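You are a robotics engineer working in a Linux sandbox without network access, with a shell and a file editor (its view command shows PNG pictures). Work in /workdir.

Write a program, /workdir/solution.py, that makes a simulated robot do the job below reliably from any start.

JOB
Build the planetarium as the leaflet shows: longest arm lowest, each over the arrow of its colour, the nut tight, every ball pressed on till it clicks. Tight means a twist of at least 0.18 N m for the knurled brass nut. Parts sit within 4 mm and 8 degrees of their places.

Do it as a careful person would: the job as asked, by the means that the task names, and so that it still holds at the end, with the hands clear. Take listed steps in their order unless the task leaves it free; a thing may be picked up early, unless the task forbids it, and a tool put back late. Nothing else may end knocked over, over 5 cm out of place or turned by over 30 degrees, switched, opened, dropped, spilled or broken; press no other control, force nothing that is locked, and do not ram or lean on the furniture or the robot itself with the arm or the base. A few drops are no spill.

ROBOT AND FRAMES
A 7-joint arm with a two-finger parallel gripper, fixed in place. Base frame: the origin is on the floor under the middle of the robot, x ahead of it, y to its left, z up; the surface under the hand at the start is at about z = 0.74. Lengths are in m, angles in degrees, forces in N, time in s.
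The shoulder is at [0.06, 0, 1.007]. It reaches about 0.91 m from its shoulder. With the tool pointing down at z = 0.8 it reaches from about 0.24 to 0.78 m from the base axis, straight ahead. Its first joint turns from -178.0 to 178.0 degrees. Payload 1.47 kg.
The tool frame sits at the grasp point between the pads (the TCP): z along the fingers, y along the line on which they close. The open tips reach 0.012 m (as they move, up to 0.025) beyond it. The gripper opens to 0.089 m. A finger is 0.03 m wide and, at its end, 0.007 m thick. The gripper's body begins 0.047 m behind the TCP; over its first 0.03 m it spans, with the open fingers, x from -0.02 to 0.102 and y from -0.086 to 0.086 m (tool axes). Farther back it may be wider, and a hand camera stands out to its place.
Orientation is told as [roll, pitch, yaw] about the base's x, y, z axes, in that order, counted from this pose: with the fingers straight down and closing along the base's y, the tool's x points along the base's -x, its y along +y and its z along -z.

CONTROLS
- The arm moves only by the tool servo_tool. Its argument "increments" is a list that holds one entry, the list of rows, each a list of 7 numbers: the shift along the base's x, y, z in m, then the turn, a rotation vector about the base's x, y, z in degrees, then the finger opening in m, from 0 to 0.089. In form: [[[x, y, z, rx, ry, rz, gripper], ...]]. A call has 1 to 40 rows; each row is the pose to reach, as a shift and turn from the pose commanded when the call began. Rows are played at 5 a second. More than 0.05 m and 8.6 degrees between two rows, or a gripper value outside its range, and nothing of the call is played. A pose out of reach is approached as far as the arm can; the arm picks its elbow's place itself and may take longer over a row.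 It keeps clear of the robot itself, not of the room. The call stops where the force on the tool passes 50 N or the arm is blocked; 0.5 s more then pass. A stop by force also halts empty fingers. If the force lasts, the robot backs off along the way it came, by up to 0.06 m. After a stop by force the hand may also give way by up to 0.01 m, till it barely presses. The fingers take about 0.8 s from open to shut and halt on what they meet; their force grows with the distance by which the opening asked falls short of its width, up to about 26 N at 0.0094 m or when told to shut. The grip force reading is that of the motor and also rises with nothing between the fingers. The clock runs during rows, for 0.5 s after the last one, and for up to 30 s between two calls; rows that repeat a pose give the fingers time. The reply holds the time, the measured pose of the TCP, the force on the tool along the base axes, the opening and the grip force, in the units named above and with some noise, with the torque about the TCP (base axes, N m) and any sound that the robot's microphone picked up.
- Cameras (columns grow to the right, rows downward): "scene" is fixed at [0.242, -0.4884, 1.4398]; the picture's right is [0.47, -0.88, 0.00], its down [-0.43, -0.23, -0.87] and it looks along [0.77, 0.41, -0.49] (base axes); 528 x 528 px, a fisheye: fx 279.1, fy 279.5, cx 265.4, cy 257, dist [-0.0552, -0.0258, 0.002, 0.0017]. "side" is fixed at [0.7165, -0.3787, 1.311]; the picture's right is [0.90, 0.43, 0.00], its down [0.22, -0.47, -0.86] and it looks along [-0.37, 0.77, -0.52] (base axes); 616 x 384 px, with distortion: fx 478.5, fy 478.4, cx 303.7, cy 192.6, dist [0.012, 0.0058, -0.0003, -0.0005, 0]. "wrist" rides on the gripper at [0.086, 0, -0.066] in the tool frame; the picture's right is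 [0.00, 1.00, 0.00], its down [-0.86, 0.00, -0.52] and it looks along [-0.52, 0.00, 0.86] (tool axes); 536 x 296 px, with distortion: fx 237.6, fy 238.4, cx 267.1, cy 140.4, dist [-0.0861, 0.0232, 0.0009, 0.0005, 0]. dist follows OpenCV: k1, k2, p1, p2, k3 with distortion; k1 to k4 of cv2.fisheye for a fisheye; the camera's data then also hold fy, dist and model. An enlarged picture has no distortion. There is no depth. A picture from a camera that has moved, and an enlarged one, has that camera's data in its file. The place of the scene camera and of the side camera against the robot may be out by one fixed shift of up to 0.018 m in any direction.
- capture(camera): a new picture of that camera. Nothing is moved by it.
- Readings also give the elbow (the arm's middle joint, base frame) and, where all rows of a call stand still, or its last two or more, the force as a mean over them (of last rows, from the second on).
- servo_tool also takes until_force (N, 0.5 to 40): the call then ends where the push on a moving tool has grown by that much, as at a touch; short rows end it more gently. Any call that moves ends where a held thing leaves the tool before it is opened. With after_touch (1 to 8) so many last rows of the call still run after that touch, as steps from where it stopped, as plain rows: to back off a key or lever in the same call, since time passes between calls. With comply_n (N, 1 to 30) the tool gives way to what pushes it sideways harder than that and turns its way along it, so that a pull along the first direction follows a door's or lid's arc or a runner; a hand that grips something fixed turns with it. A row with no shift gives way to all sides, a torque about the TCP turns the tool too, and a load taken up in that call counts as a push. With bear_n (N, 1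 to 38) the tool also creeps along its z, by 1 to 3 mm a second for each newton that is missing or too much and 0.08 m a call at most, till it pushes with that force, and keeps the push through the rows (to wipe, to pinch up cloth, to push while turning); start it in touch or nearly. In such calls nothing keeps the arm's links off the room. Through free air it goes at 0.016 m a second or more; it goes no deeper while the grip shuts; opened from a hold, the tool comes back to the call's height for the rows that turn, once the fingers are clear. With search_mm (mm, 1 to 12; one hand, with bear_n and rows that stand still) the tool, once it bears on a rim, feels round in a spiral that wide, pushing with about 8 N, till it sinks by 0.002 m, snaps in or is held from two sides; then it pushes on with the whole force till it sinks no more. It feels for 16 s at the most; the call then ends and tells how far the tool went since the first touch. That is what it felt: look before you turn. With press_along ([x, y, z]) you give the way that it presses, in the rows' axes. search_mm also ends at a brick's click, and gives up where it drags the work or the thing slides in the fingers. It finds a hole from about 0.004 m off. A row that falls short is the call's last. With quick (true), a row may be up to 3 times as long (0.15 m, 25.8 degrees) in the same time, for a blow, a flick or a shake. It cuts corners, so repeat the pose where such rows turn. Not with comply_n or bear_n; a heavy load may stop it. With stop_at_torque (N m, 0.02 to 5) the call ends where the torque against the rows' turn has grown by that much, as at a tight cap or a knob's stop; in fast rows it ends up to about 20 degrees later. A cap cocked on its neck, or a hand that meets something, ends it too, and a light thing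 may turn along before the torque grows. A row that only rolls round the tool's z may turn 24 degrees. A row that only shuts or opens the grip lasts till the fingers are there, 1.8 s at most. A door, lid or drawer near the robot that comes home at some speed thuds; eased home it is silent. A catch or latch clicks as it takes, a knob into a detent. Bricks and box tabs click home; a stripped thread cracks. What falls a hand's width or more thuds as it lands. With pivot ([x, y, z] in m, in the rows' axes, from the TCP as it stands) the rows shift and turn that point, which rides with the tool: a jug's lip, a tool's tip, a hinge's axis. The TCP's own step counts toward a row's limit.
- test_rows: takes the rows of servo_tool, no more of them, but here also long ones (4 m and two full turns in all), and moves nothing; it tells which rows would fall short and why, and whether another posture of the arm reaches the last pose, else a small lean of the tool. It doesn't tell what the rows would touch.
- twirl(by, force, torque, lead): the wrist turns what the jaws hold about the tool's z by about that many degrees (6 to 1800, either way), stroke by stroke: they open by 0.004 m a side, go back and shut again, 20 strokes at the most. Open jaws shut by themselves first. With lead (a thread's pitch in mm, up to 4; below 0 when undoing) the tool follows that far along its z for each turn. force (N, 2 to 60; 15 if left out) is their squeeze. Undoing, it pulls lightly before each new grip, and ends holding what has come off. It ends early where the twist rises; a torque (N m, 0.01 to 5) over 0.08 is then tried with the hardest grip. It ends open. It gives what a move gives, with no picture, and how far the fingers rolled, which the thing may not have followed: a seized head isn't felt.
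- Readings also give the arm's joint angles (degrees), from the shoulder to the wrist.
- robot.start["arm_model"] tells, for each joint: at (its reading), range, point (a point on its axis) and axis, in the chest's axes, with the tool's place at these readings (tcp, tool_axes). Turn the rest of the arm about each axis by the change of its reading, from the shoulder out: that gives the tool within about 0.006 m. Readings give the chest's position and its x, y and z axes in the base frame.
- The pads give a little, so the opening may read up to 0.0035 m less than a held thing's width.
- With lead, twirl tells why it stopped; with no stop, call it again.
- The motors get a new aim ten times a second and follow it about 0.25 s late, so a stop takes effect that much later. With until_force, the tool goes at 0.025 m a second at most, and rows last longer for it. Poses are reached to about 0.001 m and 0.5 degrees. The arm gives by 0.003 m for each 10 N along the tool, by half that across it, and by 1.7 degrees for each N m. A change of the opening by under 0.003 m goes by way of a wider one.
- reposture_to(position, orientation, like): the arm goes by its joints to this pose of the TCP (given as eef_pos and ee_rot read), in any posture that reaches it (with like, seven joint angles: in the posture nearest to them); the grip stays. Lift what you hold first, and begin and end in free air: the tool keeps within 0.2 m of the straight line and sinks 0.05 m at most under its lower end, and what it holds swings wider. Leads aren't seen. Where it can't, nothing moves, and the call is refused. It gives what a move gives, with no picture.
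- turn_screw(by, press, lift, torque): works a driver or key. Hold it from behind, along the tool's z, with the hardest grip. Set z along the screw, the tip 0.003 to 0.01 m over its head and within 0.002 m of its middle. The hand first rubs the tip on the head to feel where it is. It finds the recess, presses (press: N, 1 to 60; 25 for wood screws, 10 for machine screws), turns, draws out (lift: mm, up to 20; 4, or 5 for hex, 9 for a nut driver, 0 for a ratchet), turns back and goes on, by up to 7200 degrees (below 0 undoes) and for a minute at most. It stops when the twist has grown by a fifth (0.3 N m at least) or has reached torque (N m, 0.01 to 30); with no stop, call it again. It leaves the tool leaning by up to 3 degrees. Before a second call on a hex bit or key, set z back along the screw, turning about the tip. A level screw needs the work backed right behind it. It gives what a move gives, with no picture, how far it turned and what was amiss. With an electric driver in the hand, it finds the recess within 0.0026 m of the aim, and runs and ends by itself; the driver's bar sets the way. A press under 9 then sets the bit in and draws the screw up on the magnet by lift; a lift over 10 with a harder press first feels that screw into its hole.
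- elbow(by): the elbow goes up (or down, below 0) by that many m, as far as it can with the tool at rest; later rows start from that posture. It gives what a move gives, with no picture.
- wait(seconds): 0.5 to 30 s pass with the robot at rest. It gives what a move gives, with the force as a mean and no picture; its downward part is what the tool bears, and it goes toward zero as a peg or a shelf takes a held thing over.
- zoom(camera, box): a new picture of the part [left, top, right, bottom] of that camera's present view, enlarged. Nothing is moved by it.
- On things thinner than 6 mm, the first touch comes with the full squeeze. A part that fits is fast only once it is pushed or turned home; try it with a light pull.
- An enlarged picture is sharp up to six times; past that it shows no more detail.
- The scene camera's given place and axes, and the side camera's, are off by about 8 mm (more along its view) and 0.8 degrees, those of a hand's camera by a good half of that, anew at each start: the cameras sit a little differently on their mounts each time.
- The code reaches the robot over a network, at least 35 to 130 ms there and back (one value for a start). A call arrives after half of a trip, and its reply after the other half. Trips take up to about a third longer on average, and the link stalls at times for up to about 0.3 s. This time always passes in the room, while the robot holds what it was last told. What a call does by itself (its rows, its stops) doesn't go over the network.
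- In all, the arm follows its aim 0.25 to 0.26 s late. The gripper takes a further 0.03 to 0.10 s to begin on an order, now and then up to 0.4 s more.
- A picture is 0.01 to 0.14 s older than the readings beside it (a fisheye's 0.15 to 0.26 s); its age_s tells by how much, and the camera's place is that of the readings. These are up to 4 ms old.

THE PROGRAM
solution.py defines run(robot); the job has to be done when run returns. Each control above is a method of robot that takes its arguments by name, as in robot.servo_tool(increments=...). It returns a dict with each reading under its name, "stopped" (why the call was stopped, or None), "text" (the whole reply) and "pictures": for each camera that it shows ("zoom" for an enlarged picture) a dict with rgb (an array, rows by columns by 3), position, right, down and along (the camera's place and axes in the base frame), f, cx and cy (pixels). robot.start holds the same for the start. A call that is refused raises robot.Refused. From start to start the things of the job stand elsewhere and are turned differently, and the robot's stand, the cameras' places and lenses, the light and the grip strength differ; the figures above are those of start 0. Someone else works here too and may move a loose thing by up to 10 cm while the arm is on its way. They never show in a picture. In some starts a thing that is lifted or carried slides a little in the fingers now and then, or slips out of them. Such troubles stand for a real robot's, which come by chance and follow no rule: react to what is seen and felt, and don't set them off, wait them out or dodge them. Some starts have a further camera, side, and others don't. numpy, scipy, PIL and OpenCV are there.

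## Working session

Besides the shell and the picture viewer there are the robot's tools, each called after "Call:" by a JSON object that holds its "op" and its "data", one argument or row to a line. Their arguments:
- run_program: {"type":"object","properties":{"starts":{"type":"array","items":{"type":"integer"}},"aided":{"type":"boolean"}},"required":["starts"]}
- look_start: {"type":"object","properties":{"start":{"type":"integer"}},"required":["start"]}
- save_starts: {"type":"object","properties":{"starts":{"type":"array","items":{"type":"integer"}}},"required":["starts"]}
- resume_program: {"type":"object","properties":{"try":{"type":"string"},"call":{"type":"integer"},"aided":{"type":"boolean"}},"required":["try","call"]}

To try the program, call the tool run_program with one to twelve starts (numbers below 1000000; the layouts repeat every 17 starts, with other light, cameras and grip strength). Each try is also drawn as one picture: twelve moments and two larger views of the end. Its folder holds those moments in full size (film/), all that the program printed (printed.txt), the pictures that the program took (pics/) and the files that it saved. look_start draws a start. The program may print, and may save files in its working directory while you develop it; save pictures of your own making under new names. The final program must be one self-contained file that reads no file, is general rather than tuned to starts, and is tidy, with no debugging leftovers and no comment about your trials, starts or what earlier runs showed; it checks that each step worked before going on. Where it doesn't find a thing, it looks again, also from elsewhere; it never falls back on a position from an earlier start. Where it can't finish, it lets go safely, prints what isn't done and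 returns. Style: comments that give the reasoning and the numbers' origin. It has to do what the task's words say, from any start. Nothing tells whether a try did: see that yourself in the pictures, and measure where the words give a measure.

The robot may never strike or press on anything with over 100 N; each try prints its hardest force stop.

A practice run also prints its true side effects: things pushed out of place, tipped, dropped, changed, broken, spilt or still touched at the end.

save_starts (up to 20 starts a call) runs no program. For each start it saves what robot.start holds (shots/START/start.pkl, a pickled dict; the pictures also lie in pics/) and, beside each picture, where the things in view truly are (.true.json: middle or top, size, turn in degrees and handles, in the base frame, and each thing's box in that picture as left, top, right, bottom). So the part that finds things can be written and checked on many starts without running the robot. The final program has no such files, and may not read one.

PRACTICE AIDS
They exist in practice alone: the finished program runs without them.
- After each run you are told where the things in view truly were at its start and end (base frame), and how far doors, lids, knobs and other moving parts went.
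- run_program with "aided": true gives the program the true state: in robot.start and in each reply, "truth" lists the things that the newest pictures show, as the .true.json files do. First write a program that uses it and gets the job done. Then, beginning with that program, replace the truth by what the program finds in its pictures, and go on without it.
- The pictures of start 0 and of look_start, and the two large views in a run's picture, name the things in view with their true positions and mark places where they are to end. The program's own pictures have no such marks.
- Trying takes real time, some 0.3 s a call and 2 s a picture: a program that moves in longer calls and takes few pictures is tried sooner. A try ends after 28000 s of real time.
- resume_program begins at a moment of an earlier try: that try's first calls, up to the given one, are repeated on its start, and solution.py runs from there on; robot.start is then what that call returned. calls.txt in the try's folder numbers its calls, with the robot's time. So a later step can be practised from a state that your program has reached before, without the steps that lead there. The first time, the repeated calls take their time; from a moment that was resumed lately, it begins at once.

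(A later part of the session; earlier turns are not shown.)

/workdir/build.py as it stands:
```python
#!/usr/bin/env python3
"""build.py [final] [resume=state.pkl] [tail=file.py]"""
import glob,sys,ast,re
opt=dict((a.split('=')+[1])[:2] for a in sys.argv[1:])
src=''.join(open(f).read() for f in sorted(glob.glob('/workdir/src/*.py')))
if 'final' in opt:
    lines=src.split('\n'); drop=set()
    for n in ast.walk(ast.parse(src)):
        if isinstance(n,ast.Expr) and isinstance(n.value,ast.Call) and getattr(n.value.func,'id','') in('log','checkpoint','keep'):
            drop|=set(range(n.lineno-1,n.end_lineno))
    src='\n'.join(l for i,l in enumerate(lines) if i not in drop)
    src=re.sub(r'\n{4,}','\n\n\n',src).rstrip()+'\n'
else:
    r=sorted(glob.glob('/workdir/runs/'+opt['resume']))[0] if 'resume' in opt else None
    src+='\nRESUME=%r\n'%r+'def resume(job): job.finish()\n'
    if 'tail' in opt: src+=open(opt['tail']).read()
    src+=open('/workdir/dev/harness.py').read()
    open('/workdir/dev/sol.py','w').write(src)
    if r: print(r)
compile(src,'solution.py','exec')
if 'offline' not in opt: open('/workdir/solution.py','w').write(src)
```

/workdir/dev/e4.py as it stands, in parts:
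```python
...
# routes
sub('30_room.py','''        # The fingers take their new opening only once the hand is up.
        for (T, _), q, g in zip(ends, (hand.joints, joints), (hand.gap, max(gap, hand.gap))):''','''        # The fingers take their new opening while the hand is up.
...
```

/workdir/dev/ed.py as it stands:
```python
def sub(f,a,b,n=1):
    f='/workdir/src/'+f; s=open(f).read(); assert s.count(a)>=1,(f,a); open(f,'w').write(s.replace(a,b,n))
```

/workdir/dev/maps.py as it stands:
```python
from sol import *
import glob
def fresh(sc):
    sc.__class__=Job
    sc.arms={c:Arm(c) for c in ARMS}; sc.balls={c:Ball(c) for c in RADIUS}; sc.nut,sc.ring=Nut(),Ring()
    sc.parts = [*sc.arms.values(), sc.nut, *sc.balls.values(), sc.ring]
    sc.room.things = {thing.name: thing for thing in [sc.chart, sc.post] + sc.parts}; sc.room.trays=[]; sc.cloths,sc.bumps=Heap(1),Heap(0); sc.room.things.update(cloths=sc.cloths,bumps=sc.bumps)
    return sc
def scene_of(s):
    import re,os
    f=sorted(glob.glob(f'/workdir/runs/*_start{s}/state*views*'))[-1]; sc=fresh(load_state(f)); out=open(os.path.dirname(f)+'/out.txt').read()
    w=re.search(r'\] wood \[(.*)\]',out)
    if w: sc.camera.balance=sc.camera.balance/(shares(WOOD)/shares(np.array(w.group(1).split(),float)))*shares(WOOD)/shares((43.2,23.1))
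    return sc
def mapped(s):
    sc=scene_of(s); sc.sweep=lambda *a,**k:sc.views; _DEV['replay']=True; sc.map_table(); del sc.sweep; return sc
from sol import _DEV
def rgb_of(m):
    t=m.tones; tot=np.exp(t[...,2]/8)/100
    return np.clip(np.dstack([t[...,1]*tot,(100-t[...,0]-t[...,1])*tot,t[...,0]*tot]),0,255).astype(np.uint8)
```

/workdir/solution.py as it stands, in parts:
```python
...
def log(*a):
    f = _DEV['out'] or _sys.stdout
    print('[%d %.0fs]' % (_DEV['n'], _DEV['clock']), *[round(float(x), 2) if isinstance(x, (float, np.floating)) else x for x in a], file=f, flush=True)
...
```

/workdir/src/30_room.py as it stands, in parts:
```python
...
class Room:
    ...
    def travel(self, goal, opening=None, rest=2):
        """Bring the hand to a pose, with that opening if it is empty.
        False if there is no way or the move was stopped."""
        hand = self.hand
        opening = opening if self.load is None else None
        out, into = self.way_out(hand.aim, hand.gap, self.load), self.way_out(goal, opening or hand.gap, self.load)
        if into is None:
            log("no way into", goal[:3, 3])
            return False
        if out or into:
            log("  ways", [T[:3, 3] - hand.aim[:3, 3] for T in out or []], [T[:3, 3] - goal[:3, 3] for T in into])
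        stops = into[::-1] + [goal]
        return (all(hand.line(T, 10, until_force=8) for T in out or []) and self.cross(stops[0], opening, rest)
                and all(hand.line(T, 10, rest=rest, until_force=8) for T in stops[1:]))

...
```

```bash
cd /workdir; cat src/47_tumble.py src/50_survey.py | grep -v "^\s*\(log\|checkpoint\|keep\)("
```

```text
# ------------------------------------------------------------------ parts in any attitude

class Tint:
    """Where views show a part's hue, apart from the things that are known, and which poses explain that."""

    def __init__(self, part, views, others, room):
        self.part, self.room, self.images = part, room, {}
        points, self.normals = part.skin()
        self.middle = np.array([part.length / 2, 0, part.top[1] / 3])
        self.points = points - self.middle
        for view in views:
            zoom = view.f / norm(view.on_plane(np.array([view.width, view.height]) / 2, room.table) - view.eye[:3, 3])
            free = view.depths(others, 1) > 1e3
            tones = tone(cv2.blur(view.rgb, (2, 2)), view.source.balance)
            # The hue must also stand out from the ground, which is what fills most of the surroundings.
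            ground = tone(cv2.medianBlur(view.rgb, int((30 + 2.5 * part.top[0]) * zoom) | 1), view.source.balance)
            like = np.minimum(1, 1.4 * likeness(tones, part.hue, 1.2)) * np.minimum(1, 1.3 * distinct(tones, ground))
            if part.pale:
                like *= np.clip((tones - ground)[..., 2] / 1.5 + 1.4, 0, 1)
            like = np.float32(like * free)
            like = (like - 0.3 - 0.4 * cv2.GaussianBlur(like, (0, 0), (12 + part.top[0] / 2) * zoom)) * free
            self.images[view] = [cv2.GaussianBlur(like, (0, 0), blur * zoom) for blur in (2.5, 0.8)]

    def score(self, turns, places, fine):
        """The tint summed over the area that the part covers in the views, up to about 0.6, for poses given
        by its turn and the place of its middle. It can't be in the ground, and mostly lies on it."""
        count = 300 if fine else 70
        points = self.points[:count] @ turns.transpose(0, 2, 1) + places[:, None]
        total, shown = np.zeros(len(places)), np.zeros(len(places))
        for view, images in self.images.items():
            near = view.inside(view.pixels(places), -20)
            pixels = view.pixels(points[near])
            facing = (unit(view.eye[:3, 3] - places[near])[:, None] @ turns[near])[:, 0] @ self.normals[:count].T
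            inside = view.inside(pixels)
            total[near] += 4 * (sample(images[fine], pixels) * np.maximum(facing, 0) * inside).mean(1)
            shown[near] += inside.mean(1)
        over = (points[:, ::3, 2] - self.room.ground(points[:, ::3])).min(1)
        return total / np.maximum(shown, 1) - np.maximum(0.0006 * over, -0.01 * (over + 2))

    def guesses(self, count):
        """The likeliest poses, all different, with their scores."""
        part, room, spots = self.part, self.room, []
        for view, (coarse, _) in self.images.items():
            places = view.on_plane(np.argwhere(coarse > 0.05)[:, ::-1], room.table)
            order = np.argsort(-coarse[coarse > 0.05])
            order = order[np.unique((places[order] / 4.5).round(), axis=0, return_index=True)[1]]
            spots += [(value, view, place) for value, place in zip(coarse[coarse > 0.05][order], places[order])]
        yaws = np.arange(0, 360, 6 if isinstance(part, Arm) else 20 if isinstance(part, Nut) else 360)
        attitudes, found = part.attitudes(), []
        turns = np.vstack([rot(yaws[:, None] * Z) @ attitude for attitude in attitudes])
        heights = np.repeat([part.height(R) + R[2] @ self.middle for R in attitudes], len(yaws))
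        for _, view, place in sorted(spots, key=lambda spot: -spot[0])[:160]:
            ray = (view.eye[:3, 3] - place) / (view.eye[2, 3] - room.table)
            # Near the model it may hang on a beam.
            for extra in (0, 18, 40, 65, 90) if norm(place - room.chart.pose[:3, 3]) < 150 else (4,):
                places = place + (heights + extra)[:, None] * ray
                found.append((self.score(turns, places, False), turns, places))
        if not found:
            return []
        scores, turns, places = map(np.concatenate, zip(*found))
        marks = np.array([0 * Z, *getattr(part, "pins", {}).values()]) - self.middle
        marks, found = marks @ turns.transpose(0, 2, 1) + places[:, None], []
        for rank in range(count):
            best = scores.argmax()
            found.append(self.refine(turns[best], places[best], 12))
            # Any tilt that enlarges the outline gains a little, so the likeliest are also tried without.
            if rank < count / 3 and not isinstance(part, Ball):
                found.append(self.refine(turns[best], places[best], 0))
            scores[norm(marks - marks[best]).max(1) < 8 + part.length / 5] = -np.inf
        return sorted(found, key=lambda entry: -entry[0])

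    def refine(self, turn, place, tilt):
        """A random search round a pose, ever narrower."""
        random = np.random.default_rng(0)
        for spread in 0.82 ** np.arange(14):
            steps = random.normal(size=(120, 6)) * spread * (random.random((120, 6)) < 0.5)
            steps[0] = 0
            turns, places = rot(steps[:, 3:] * (tilt, tilt, 12)) @ turn, place + 6 * steps[:, :3]
            scores = self.score(turns, places, int(spread < 0.5))
            turn, place = turns[scores.argmax()], places[scores.argmax()]
        return scores.max(), pose(turn, place - turn @ self.middle)

# ------------------------------------------------------------------ finding things

def spot_chart(view, table, hiding=()):
    """A rough pose of the chart in a view, or None: eight bright spots in a ring,
    whose colours come in the arrows' order."""
    scale, height = 3., table + CHART
    corner = view.on_plane(np.array([view.width / 2, view.height / 2]), height)[:2] - 600
    clear = view.depths(hiding) > 1e3
    rgb = view.plan(cv2.blur(view.rgb, (2, 2)), corner, (400, 400), scale, height)
    known = view.plan(clear.astype(np.float32), corner, (400, 400), scale, height)
    light = np.log(rgb.max(-1) + np.float32(10))
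    offsets = grid(90, scale)
    ring = (np.abs(norm(offsets) - 66) < 7).astype(np.float32)
    ring /= ring.sum()
    wave = ring * np.exp(8j * np.radians(bearing(offsets)))
    wave -= ring * wave.sum()
    eightfold = cv2.filter2D(light, -1, wave.real) + 1j * cv2.filter2D(light, -1, wave.imag)
    score = (np.abs(eightfold) * (cv2.filter2D(known, -1, ring) > 0.7)).astype(np.float32)
    wanted = np.array([ARROW_HUE[colour] for colour in ARROWS])
    for column, row in peaks(score, 15, 4):
        yaw = np.angle(eightfold[row, column], deg=True) / 8
        spots = (column, row) + 66 / scale * heading(yaw + 45 * np.arange(8))[:, :2]
        hues = tone(sample(rgb, spots))[:, :2]
        shown = np.nonzero(sample(known, spots) > 0.5)[0]
        if score[row, column] < 0.08 or len(shown) < 6:
            continue
        # Less their mean, the hues are free of the camera's colour cast. Six may agree by chance, so they must agree closely.
        seen, *listed = (h - h.mean(0) for h in [hues[shown]] + [wanted[shown - k] for k in range(8)])
        agreement = [np.corrcoef(seen.ravel(), h.ravel())[0, 1] for h in listed]
        k = np.argmax(agreement)
        if agreement[k] > (0.9 if len(shown) > 6 else 0.97) and norm(seen - listed[k]).mean() < 9:
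            return pose(rot((yaw + 45 * k) * Z), (*(corner + scale * np.array([column, row])), table))
    return None


class Scene:
    """The robot and what it knows of the table."""

    def __init__(self, robot):
        self.hand = Hand(robot)
        self.camera = Camera(self.hand)
        self.chart = Chart()
        self.room = Room(self.hand, self.chart)
        self.post = Post(self.chart)
        self.arms = {colour: Arm(colour) for colour in ARMS}
        self.balls = {colour: Ball(colour) for colour in RADIUS}
        self.nut, self.ring = Nut(), Ring()
        self.parts = [*self.arms.values(), self.nut, *self.balls.values(), self.ring]      # in the leaflet's order
        self.cloths, self.bumps = Heap(1), Heap(0)      # bumps are what the fingers have met unforeseen
        self.room.things = {thing.name: thing for thing in [self.chart, self.post] + self.parts}
        self.room.things.update(cloths=self.cloths, bumps=self.bumps)

    def azimuth(self, point):
        return bearing(point - self.hand.chain.shoulder)

    def overhead(self, azimuth, out=520, height=420):
        """A pose high over the table with the camera turned sideways, so that the picture's
        width spans the arm's reach and its upper half, clear of the fingers, looks straight down."""
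        spot = self.hand.chain.shoulder * (1, 1, 0) + out * heading(azimuth) + self.room.table * Z
        side = 90 if self.hand.joints[6] > 0 else -90
        return self.camera.viewpoint(spot, height, azimuth + side, 16, up=15)

    def find_chart(self, skip=0):
        """Look for the base from where the hand is, then from high up, first where it was last seen.
        So many of these looks are skipped."""
        first = self.azimuth((self.hand.pose if self.chart.pose is None else self.chart.pose)[:3, 3])
        held = [part for part in self.parts if part.grip is not None]
        for turn in (None, 0, 12, -12, 25, 50, 75, -25, -50, -75, 100, -100)[skip:]:
            if turn is None or self.room.travel(self.overhead(first + turn)):
                T = spot_chart(self.camera.take(), self.room.table, held)
                if T is not None:
                    return self.move_model(T)
        raise Trouble("the star chart was not found")

    def move_model(self, T):
        """The base is found at a new pose; what is built on it has gone along."""
        for part in self.parts:
            if part.seated:
                part.pose = T @ inverse(self.chart.pose) @ part.pose
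        self.chart.pose = T

    def calibrate(self):
        """Measure how the camera really sits on the hand, along with the chart's pose.
        The views differ in side, slant, distance and the chart's place in the picture,
        so that no error of the one can pass for an error of the other."""
        chart, camera = self.chart, self.camera
        camera.mount = MOUNT
        stations = [(25, -25, 300, 6, -10), (40, -8, 400, 15, 25), (60, -28, 380, 3, 22),
                    (80, 25, 300, 14, -24), (90, -20, 300, 6, -20), (100, 40, 380, 14, 25),
                    (120, 8, 270, 10, 15), (145, 25, 380, 15, -25), (165, 42, 330, 14, 15)]
        middle, side, views = apply(chart.pose, CHART * Z), np.sign(self.hand.joints[6] + 1e-3), []
        for turn, lean, distance, up, right in stations:
            yaw = self.azimuth(middle) + side * turn
            if any(self.room.travel(camera.viewpoint(middle, distance, yaw, k * lean, up, side * right), rest=3)
                   for k in (1, 0.6)):
                views.append(camera.frame(apply(chart.pose, circle(85, CHART)), 15))
        rough = [T for T in (spot_chart(view, self.room.table) for view in views) if T is not None]
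        if len(views) < 5 or len(rough) < 3:
            return False
        chart.pose = pose(rough[-1][:3, :3], np.median([T[:3, 3] for T in rough], 0))
        for slack in (10, 3):
            T, mount = chart.pose, camera.mount
            x, share = match_edges(chart, views, lambda x, view: inverse(view.tool @ nudged(mount, x[6:])) @ nudged(T, x),
                                   (20, 20, 20, 0.01, 0.01, 5, 8, 8, 8, 2, 2, 2), slack, [self.post])
            chart.pose, camera.mount = nudged(T, x), nudged(mount, x[6:])
        if share < 0.9:     # someone may have moved the base meanwhile
            return False
        self.room.table = chart.pose[2, 3]
        self.balance(views)
        return True

    def sweep(self, azimuths, **where):
        """Pictures of the table, two side by side from each station."""
        now = self.azimuth(self.hand.pose[:3, 3])
        views = []
        for azimuth in sorted(azimuths, reverse=bool(now > np.mean(azimuths))):
            if self.room.travel(self.overhead(azimuth, **where), OPEN):
                views += [self.camera.take(np.array(box) * np.tile(self.camera.size, 2))
                          for box in ((0, 0, 0.54, 0.54), (0.46, 0, 1, 0.54))]
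        return views

    def balance(self, views):
        """Gains that bring the arrows to their listed hues."""
        spots = apply(self.chart.pose, [heading(45. * k) * 66 + circle(3, CHART, n=8) for k in range(8)])
        seen = np.array([np.median(sample(view.rgb, view.pixels(spots)), 1) for view in views]) + 4
        wanted = np.array([shares(ARROW_HUE[colour]) for colour in ARROWS])
        ratios = np.log(wanted / seen).reshape(-1, 3)
        self.camera.balance = np.exp(np.median(ratios - ratios.mean(1, keepdims=True), 0))

    def rebalance(self, plan):
        """The light on the chart may differ a little from that on the table, so the trays have the last word."""
        for tray in self.room.trays:
            seen = np.median(plan.tones[plan.region(apply(tray.pose, 0.8 * tray.marks[0])) & plan.known], 0)
            self.camera.balance = self.camera.balance * (shares(SLATE) / shares(seen)) ** (1 / len(self.room.trays))

    def legible(self, places, yaw):
        """Where the leaflet may stand with that yaw: by the base and facing the robot.
        Elsewhere, a pale floor past the table's edge would pass for it."""
        return (norm((places - self.chart.pose[:3, 3])[..., :2]) < 520) & (np.abs(wrap(self.azimuth(places) - yaw - 90)) < 45)

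    def map_fixtures(self, plan):
        """Enter the trays with their pegs, the leaflet and the cloths."""
        room, tones, views = self.room, plan.tones, plan.views
        wood = likeness(tones, plan.wood, 1.2) > 0.4
        light = tones[..., 2] - np.median(tones[..., 2][wood & plan.known])
        slate = (likeness(tones, SLATE, 1.2) > 0.45) & (light > -10) & (light < 1) & (tones[..., 1] > 27.8)
        paper = (tones[..., 0] < 40.5) & (light > -1.5) & ~slate
        pegs = [(x, y) for x in (-102, -34, 34, 102) for y in (-70, 0, 70)]
        for tray in (Tray("peg tray", 230, pegs), Tray("plain tray", 270, [])):
            T, agreement = plan.rectangle(slate, wood, tray.half)
            if agreement > 0.55:
                tray.pose, share = fit(tray, shifted(T, room.table * Z), views, (8, 8, 0.01, 0.01, 0.01, 3), 8)
                room.things[tray.name] = tray
                room.trays.append(tray)
                slate &= ~plan.region(apply(tray.pose, tray.marks[0]))
        leaflet = Leaflet()
        T, agreement = plan.rectangle(paper, wood & ~paper, np.array([212, 55]), open_side=True, allowed=self.legible)
        if agreement > 0.4:
            T = shifted(T, room.table * Z - 55 * T[:3, 1])
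            leaflet.pose, share = fit(leaflet, T, views, (10, 10, 0.01, 0.01, 0.01, 3), 14, axes=T[:3, :3])
            room.things[leaflet.name] = leaflet
        # Any other large coloured patch is taken for a heap of cloth, up to 50 mm high.
        coloured = (norm(tones[..., :2] - plan.wood) > 9.5) & (norm(tones[..., :2] - SLATE) > 7)
        for outline in [apply(self.chart.pose, circle(105))] + [apply(tray.pose, tray.marks[0]) for tray in room.trays]:
            coloured &= ~plan.region(outline)
        for outline in plan.patches(coloured, 14, 50, 8000):
            depth = cv2.distanceTransform(plan.region(outline).astype(np.uint8), cv2.DIST_L2, 3)[::10, ::10] * plan.scale
            rows, columns = np.nonzero(depth > 8)
            radii = np.minimum(depth[rows, columns], 25)
            middles = plan.places(10 * np.column_stack([columns, rows]), room.table) + radii[:, None] * Z
            self.cloths.enter(np.column_stack([middles, radii]))

    def merge(self, views):
        """A map of what the views show of the table, within the arm's reach."""
        shoulder = self.hand.chain.shoulder
        middles = [self.azimuth(view.eye[:3, 3]) for view in views]
        sector = np.vstack([shoulder + r * heading(np.linspace(min(middles) - 20, max(middles) + 20, 30))
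                            for r in (150, 950)])
        tall = [thing for thing in self.room.things.values() if thing.seated or isinstance(thing, Leaflet)]
        return Map(views, self.room.table + 11, sector.min(0), sector.max(0), tall)

    def whole_table(self):
        """The parts lie within 65 degrees of the base, as seen from the shoulder."""
        return self.azimuth(self.chart.pose[:3, 3]) + np.arange(-70, 71, 14)

    def map_table(self):
        views = self.sweep(self.whole_table())
        plan = self.merge(views)
        self.map_fixtures(plan)
        self.rebalance(plan)
        plan = self.merge(views)
        self.locate(self.parts, plan)
        # A part can be set down for a new grip on bare wood or well inside a tray. The floor
        # has the wood's hue too, so only what lies between things on the table counts.
        standing = [thing.spheres()[:, :2] for thing in self.room.things.values()
                    if thing.pose is not None and (thing not in self.parts or thing.merit > 0.5)]
        standing += [apply(tray.pose, tray.marks[0])[:, :2] for tray in self.room.trays]
        level = plan.region(cv2.convexHull(np.vstack(standing).astype(np.float32))[:, 0])
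        level &= (likeness(plan.tones, plan.wood, 1.5) > 0.3) & plan.known
        level = cv2.blur(level.astype(np.float32), (50, 50)) > 0.8
        for tray in self.room.trays:
            level &= ~plan.region(apply(tray.pose, tray.marks[0] * (*(1 + 35 / tray.half), 1)))
            level |= plan.region(apply(tray.pose, tray.marks[0] * (*(1 - 40 / tray.half), 1)))
        self.spots = plan.places(14 * np.argwhere(level[::14, ::14])[:, ::-1])
        self.spots[:, 2] = self.room.ground(self.spots)
        self.room.fog = 0

    def lying(self, part, place, yaw=0.):
        """The pose of a part that rests at a place."""
        lift = part.radius + 1.5 if isinstance(part, Ball) else 10 * (isinstance(part, Ring) and not part.tumbled)
        return pose(rot(yaw * Z), (*place[:2], self.room.ground(place) + lift))

    def candidates(self, part, plan, ground, allowed):
        """(merit, pose) for the places in a map where the part's edges can be fitted."""
        found = []
        for score, place in plan.discs(part, ground, allowed, 4):
            yaw, beam = plan.beam(part, place) if isinstance(part, Arm) else (0, 1)
            views = plan.witnesses(place)[:2]
            if beam < 0.3 or not views or any(merit > 1.15 * score ** 0.4 for merit, _ in found):
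                continue
            # What stands higher than the map's plane is drawn shifted in it.
            height = self.lying(part, place)[2, 3] + part.top[1]
            place = views[0].on_plane(views[0].pixels(np.array([*place[:2], plan.height])), height)
            T = snap(part, self.lying(part, place, yaw), views[0], 0.4 * part.top[0] + 4)
            T, share = fit(part, T, views, (4, 4, 1.5, 0.3, 0.3, 4 * isinstance(part, Arm) + 0.1), 2)
            found.append((share * score ** 0.4, T))
        return found

    def locate(self, parts, plan, thresholds=(0.5, 0.2)):
        """Give each of the parts its best place in the map, no place twice, and its other
        places as leads. Returns the parts that found no place; they keep their poses."""
        ground = likeness(plan.tones, plan.wood, 1.3) > 0.35
        for tray in self.room.trays:
            ground |= plan.region(apply(tray.pose, tray.marks[0] * (1.03, 1.03, 1)))
        allowed = cv2.blur((ground & plan.known).astype(np.float32), (50, 50)) > 0.25
        allowed &= cv2.erode(plan.known.astype(np.uint8), np.ones((7, 7), np.uint8)) > 0
        pegs = np.vstack([np.empty((0, 4))] + [tray.spheres() for tray in self.room.trays])
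        for thing in self.room.things.values():
            if thing.pose is not None and thing.merit > 0.4 and not (thing in parts or thing in self.room.trays):
                allowed &= ~plan.footprint(thing.spheres()[thing.spheres()[:, 2] < self.room.table + 30], 1)
        # The second round looks again for those whose likeliest places were all other things.
        parts = list(parts)
        for least in thresholds:
            found = []
            for part in parts:
                part.oriented = True        # most balls stand upright
                barred = part.ruled_out if isinstance(part, Ring) else np.vstack([part.ruled_out, pegs])
                found += [(merit, part, T) for merit, T in
                          self.candidates(part, plan, ground, allowed & ~plan.footprint(barred, 0)) if merit > 0.2]
            # A small part's outline may fit some piece of a large one, so size counts too.
            for merit, part, T in sorted(found, key=lambda e: -50 * e[0] - e[1].length - e[1].top[0]):
                if not sample(allowed.astype(np.uint8), plan.pixels(T[:3, 3]), cv2.INTER_NEAREST):
                    continue
                if part not in parts:
                    part.leads.append(T)
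                elif merit > least:
                    part.pose, part.merit, part.leads = T, merit, []
                    parts.remove(part)
                    if merit > 0.4:
                        allowed &= ~plan.footprint(part.spheres(), 3)
        return parts
```

```bash
cd /workdir/dev; cat > e1.py <<'E'
from ed import sub
sub('30_room.py','''        if out or into:
            log("  ways", [T[:3, 3] - hand.aim[:3, 3] for T in out or []], [T[:3, 3] - goal[:3, 3] for T in into])
''','')
E
python3 e1.py; cd ..; python3 - <<'E'
import re
s=open('build.py').read()
s=s.replace("""    src=re.sub(r'\\n{4,}','\\n\\n\\n',src).rstrip()+'\\n'""","""    src=re.sub(r'\\n+(# -{20})',r'\\n\\n\\n\\1',src)
    src=re.sub(r'\\n{4,}','\\n\\n\\n',src).rstrip()+'\\n'""")
open('build.py','w').write(s)
E
python3 build.py final; wc solution.py; cat > dev/lint.py <<'E'
import ast,re,collections
src=open('/workdir/solution.py').read(); tree=ast.parse(src)
for f in ast.walk(tree):
    if isinstance(f,ast.FunctionDef):
        st={n.id for n in ast.walk(f) if isinstance(n,ast.Name) and isinstance(n.ctx,ast.Store)}|{a.arg for a in f.args.args}
        ld={n.id for n in ast.walk(f) if isinstance(n,ast.Name) and isinstance(n.ctx,ast.Load)}
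        u=st-ld-{'_','self'}
        if u: print('unused',f.name,f.lineno,u)
words=collections.Counter(re.findall(r'\w+',src))
loads={n.attr for n in ast.walk(tree) if isinstance(n,ast.Attribute) and isinstance(n.ctx,ast.Load)}|{n.id for n in ast.walk(tree) if isinstance(n,ast.Name) and isinstance(n.ctx,ast.Load)}
for n in ast.walk(tree):
    if isinstance(n,(ast.FunctionDef,ast.ClassDef)) and n.name not in loads and not n.name.startswith('__'): print('never used',n.name)
    if isinstance(n,ast.Attribute) and isinstance(n.ctx,ast.Store) and n.attr not in loads: print('attr never read',n.attr)
    if isinstance(n,(ast.Module,ast.ClassDef)):
        for a in n.body:
            if isinstance(a,ast.Assign):
                for t in ast.walk(a.targets[0]):
                    if isinstance(t,ast.Name) and t.id not in loads: print('const never read',t.id)
    if isinstance(n,(ast.FunctionDef,ast.ClassDef)) and not ast.get_docstring(n) and n.end_lineno-n.lineno>11: print('no doc',n.name,n.end_lineno-n.lineno)
L=[len(l) for l in src.split('\n')]
print({k:sum(x>k for x in L) for k in (100,120,125,130,140)})
E
python3 dev/lint.py; awk 'length>125{print FILENAME":"FNR": "$0}' src/*.py | grep -v " log(" | cut -c5-
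```

```text
  2716  18978 146375 solution.py
unused solids 189 {'eye'}
unused cover 244 {'eye'}
unused cover 404 {'eye'}
unused map_fixtures 1551 {'share'}
no doc Post 12
no doc Camera 42
no doc Handler 150
no doc Job 218
never used run
no doc __init__ 21
no doc __init__ 15
no doc __init__ 12
no doc cross 39
no doc __init__ 18
no doc __init__ 16
no doc __init__ 12
no doc map_table 20
no doc take 40
{100: 258, 120: 39, 125: 17, 130: 8, 140: 0}
15_parts.py:74:         outer = np.all([((points + normals / 2) @ hull.equations[:, :3].T + hull.equations[:, 3]).max(1) > 0 for hull in hulls], 0)
15_parts.py:169:         holds += [(0, (length + 5, 0, 4) - (length + 19) / 2 * level, level, length + 19, 8)] * (length < 60)      # end to end
30_room.py:37:         points = (middle[:, None] + half[:, None] * corners(-1, 1, -1, 1, -1, 1)).reshape(-1, 3) @ poses[:, :3, :3].transpose(0, 2, 1)
30_room.py:79:         tries = [pose(rot(lean * np.cross(Z, inward)) @ T[:3, :3], T[:3, 3] + (height - T[2, 3]) * Z + d * inward) for d, lean in (
30_room.py:107:                     if self.clearance(straight(B, shifted(B, 220 * Z))[::2], gap, load=load, horizon=8).min() > min(room + up, 7):
30_room.py:126:             clear = [(top for top in self.raised(T, q, height) if self.passes([(T, top[0])], g, load, ends)) for height in heights]
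50_survey.py:28:         # Less their mean, the hues are free of the camera's colour cast. Six may agree by chance, so they must agree closely.
50_survey.py:142:         return (norm((places - self.chart.pose[:3, 3])[..., :2]) < 520) & (np.abs(wrap(self.azimuth(places) - yaw - 90)) < 45)
55_look.py:132:         return max((fit(nut, T, views, (2, 2, 2, 4, 4, 4), 2.5, self.others(nut)) for T in guesses), key=lambda found: found[1])[0]
55_look.py:232:             options = [(cost + extra / 80 + abs(lean + 14) / 40, 190 + extra, yaw, lean, up) for yaw, cost in zip(sides, dull)
60_grasp.py:82:                     found += islice((grasp for grasp in options if not overturned or self.clear_of(part, grasp.tool, width + 8)), 1 + ball)
60_grasp.py:129:             costs += 3 * self.hidden(hovering, [seat[:3, 3] - part.depth * Z] * len(tools), 8, [part.name, self.carrier(part).name])
60_grasp.py:239:         return np.mean((self.room.clearance(tools, 40, [part.name], tips=40, horizon=1) > 0) & self.hand.chain.solve(tools)[1])
60_grasp.py:283:             found += [(tilt_of(R) / part.slant + fall, pose(rot(yaw * Z) @ R, spot + height * Z)) for yaw in range(0, 360, 30)]
60_grasp.py:293:         costs = (np.abs(out - 500) / 100) ** 2 + np.maximum(0, 110 - free) / 25 + norm(self.spots - self.hand.pose[:3, 3]) / 250
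70_job.py:36:         tool = part.pose @ inverse(before) @ grasp.tool if isinstance(part, Arm) else shifted(grasp.tool, (part.pose - before)[:3, 3])
70_job.py:118:         pegged = isinstance(part, Ball) and tilt_of(part.pose) < 1 and room.ground(part.pose[:3, 3]) == room.table + TRAY_FLOOR
```

```bash
cd /workdir; awk 'length>120 && length<=125{print FILENAME":"FNR": "$0}' src/*.py | grep -v " log(" | cut -c5-; grep -n "locate(" src/*.py | cut -c1-120; cat dev/ed.py; cp solution.py /tmp/before_tidy.py; cd dev; python3 ../build.py offline; (python3 fake.py 44 | tail -1 > /tmp/f44_before; ) & (python3 fake.py 60 | tail -1 > /tmp/f60_before); wait; cat /tmp/f44_before /tmp/f60_before
```

```text
30_room.py:113:                         and self.passes([(B, shifted(B, 220 * Z))], gap, load, [(B, self.clearance(B, gap, load=load)[0])])):
30_room.py:178:                 if hand.reposture(B, posture, 40 if self.load is not None and norm(self.load[:, :2]).max() > 50 else 360):
30_room.py:186:                 if not self.fog and self.clearance(rows, hand.gap, load=self.load).min() > 25 and hand.reaches(rows + down):
40_camera.py:50:             if body[:, 2].max() > 10 and (pixels.max(0) > 0).all() and (pixels.min(0) < (self.width, self.height)).all():
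40_camera.py:290:         half = self.size / 2 * np.clip(((high - low + 2 * margin * self.lens["f"] / distance) / self.size).max(), 1 / 6, 1)
45_map.py:74:         self.wood = np.median(np.vstack([self.tones[(likeness(self.tones, WOOD, 1.5) > 0.3) & self.known, :2], WOOD]), 0)
45_map.py:103:         inside, outside = (cv2.resize(np.float32(mask & self.known), None, None, *[self.scale / coarse] * 2, cv2.INTER_AREA)
45_map.py:157:             found.append((score[row, column] * match[row, column] ** 0.5 * stands_out * min(1, 0.1 + 1.4 * standing), place))
50_survey.py:104:             x, share = match_edges(chart, views, lambda x, view: inverse(view.tool @ nudged(mount, x[6:])) @ nudged(T, x),
50_survey.py:174:             depth = cv2.distanceTransform(plan.region(outline).astype(np.uint8), cv2.DIST_L2, 3)[::10, ::10] * plan.scale
55_look.py:15:         gaps = {other: (norm(spheres[:, None, :3] - other.spheres()[:, :3]) - spheres[:, 3:] - other.spheres()[:, 3]).min()
55_look.py:50:             if ok[i] and room.clearance(poses[i], OPEN, load=room.load)[0] >= 25 and room.arm_clearance(joints[i])[0] >= 15:
55_look.py:69:         views = [(max(0, 100 - abs(wrap(yaw - now))) / 15 + extra / 80 + abs(lean + 8) / 30, distance + extra, yaw, lean, 0)
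55_look.py:77:         T, share = max((fit(part, T, views, sigma, 2.5, self.others(part)) for T in guesses), key=lambda found: found[1])
55_look.py:124:                 found.append((share * max(score / 0.35, 0.75 * (isinstance(part, Arm) and 1 < len(seen) == len(views))), T))
55_look.py:204:                 views = self.sweep(self.azimuth(last) + np.array([-14, 0, 14]) if azimuths is None else azimuths, **where)
55_look.py:312:                 G, share = fit_in_hand(part, nudged(grip, np.array([0, 0, slid, 0, 0, turn]), axes), view, sigma, 3, axes)
60_grasp.py:50:         tips = np.array([(x, side * (width / 2 + y), z) for x, z in outline for y in (0, 5, 10, 14) for side in (-1, 1)])
60_grasp.py:53:         lacks = np.maximum(0, (np.maximum(self.room.ground(points, 2), floor) + graze - points[..., 2]).max(1)) / -R[2, 2]
60_grasp.py:54:         found = [Grasp(cost + abs(aside) / 15 + 3 * lack / deep, pose(R, point - R @ (aside, 0, reach - deep + lack)), width)
60_grasp.py:202:         picks = sorted(picks, key=lambda g: g.cost + angle_between(g.tool[:3, 2], -up) / 5 + 8 * abs(g.tool[:3, 1] @ up))
60_grasp.py:253:                     and astray[-1] <= max(astray[0], 60) and not any(norm(track - old).max() < 12 for old in part.tracks)):
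src/50_survey.py:199:        self.locate(self.parts, plan)
src/50_survey.py:238:    def locate(self, parts, plan, thresholds=(0.5, 0.2)):
src/55_look.py:111:            self.locate(gone, self.merge([view]), (0.45,))
src/55_look.py:176:        self.locate([part], self.merge(views), (least,))
def sub(f,a,b,n=1):
    f='/workdir/src/'+f; s=open(f).read(); assert s.count(a)>=1,(f,a); open(f,'w').write(s.replace(a,b,n))
  regrasps ['brown planet'] sim 686 real 72 carry 301s, height pct [ 96.25 170.31 202.   280.  ]
  regrasps [] sim 651 real 45 carry 298s, height pct [135.17 176.61 228.31 280.  ]
```

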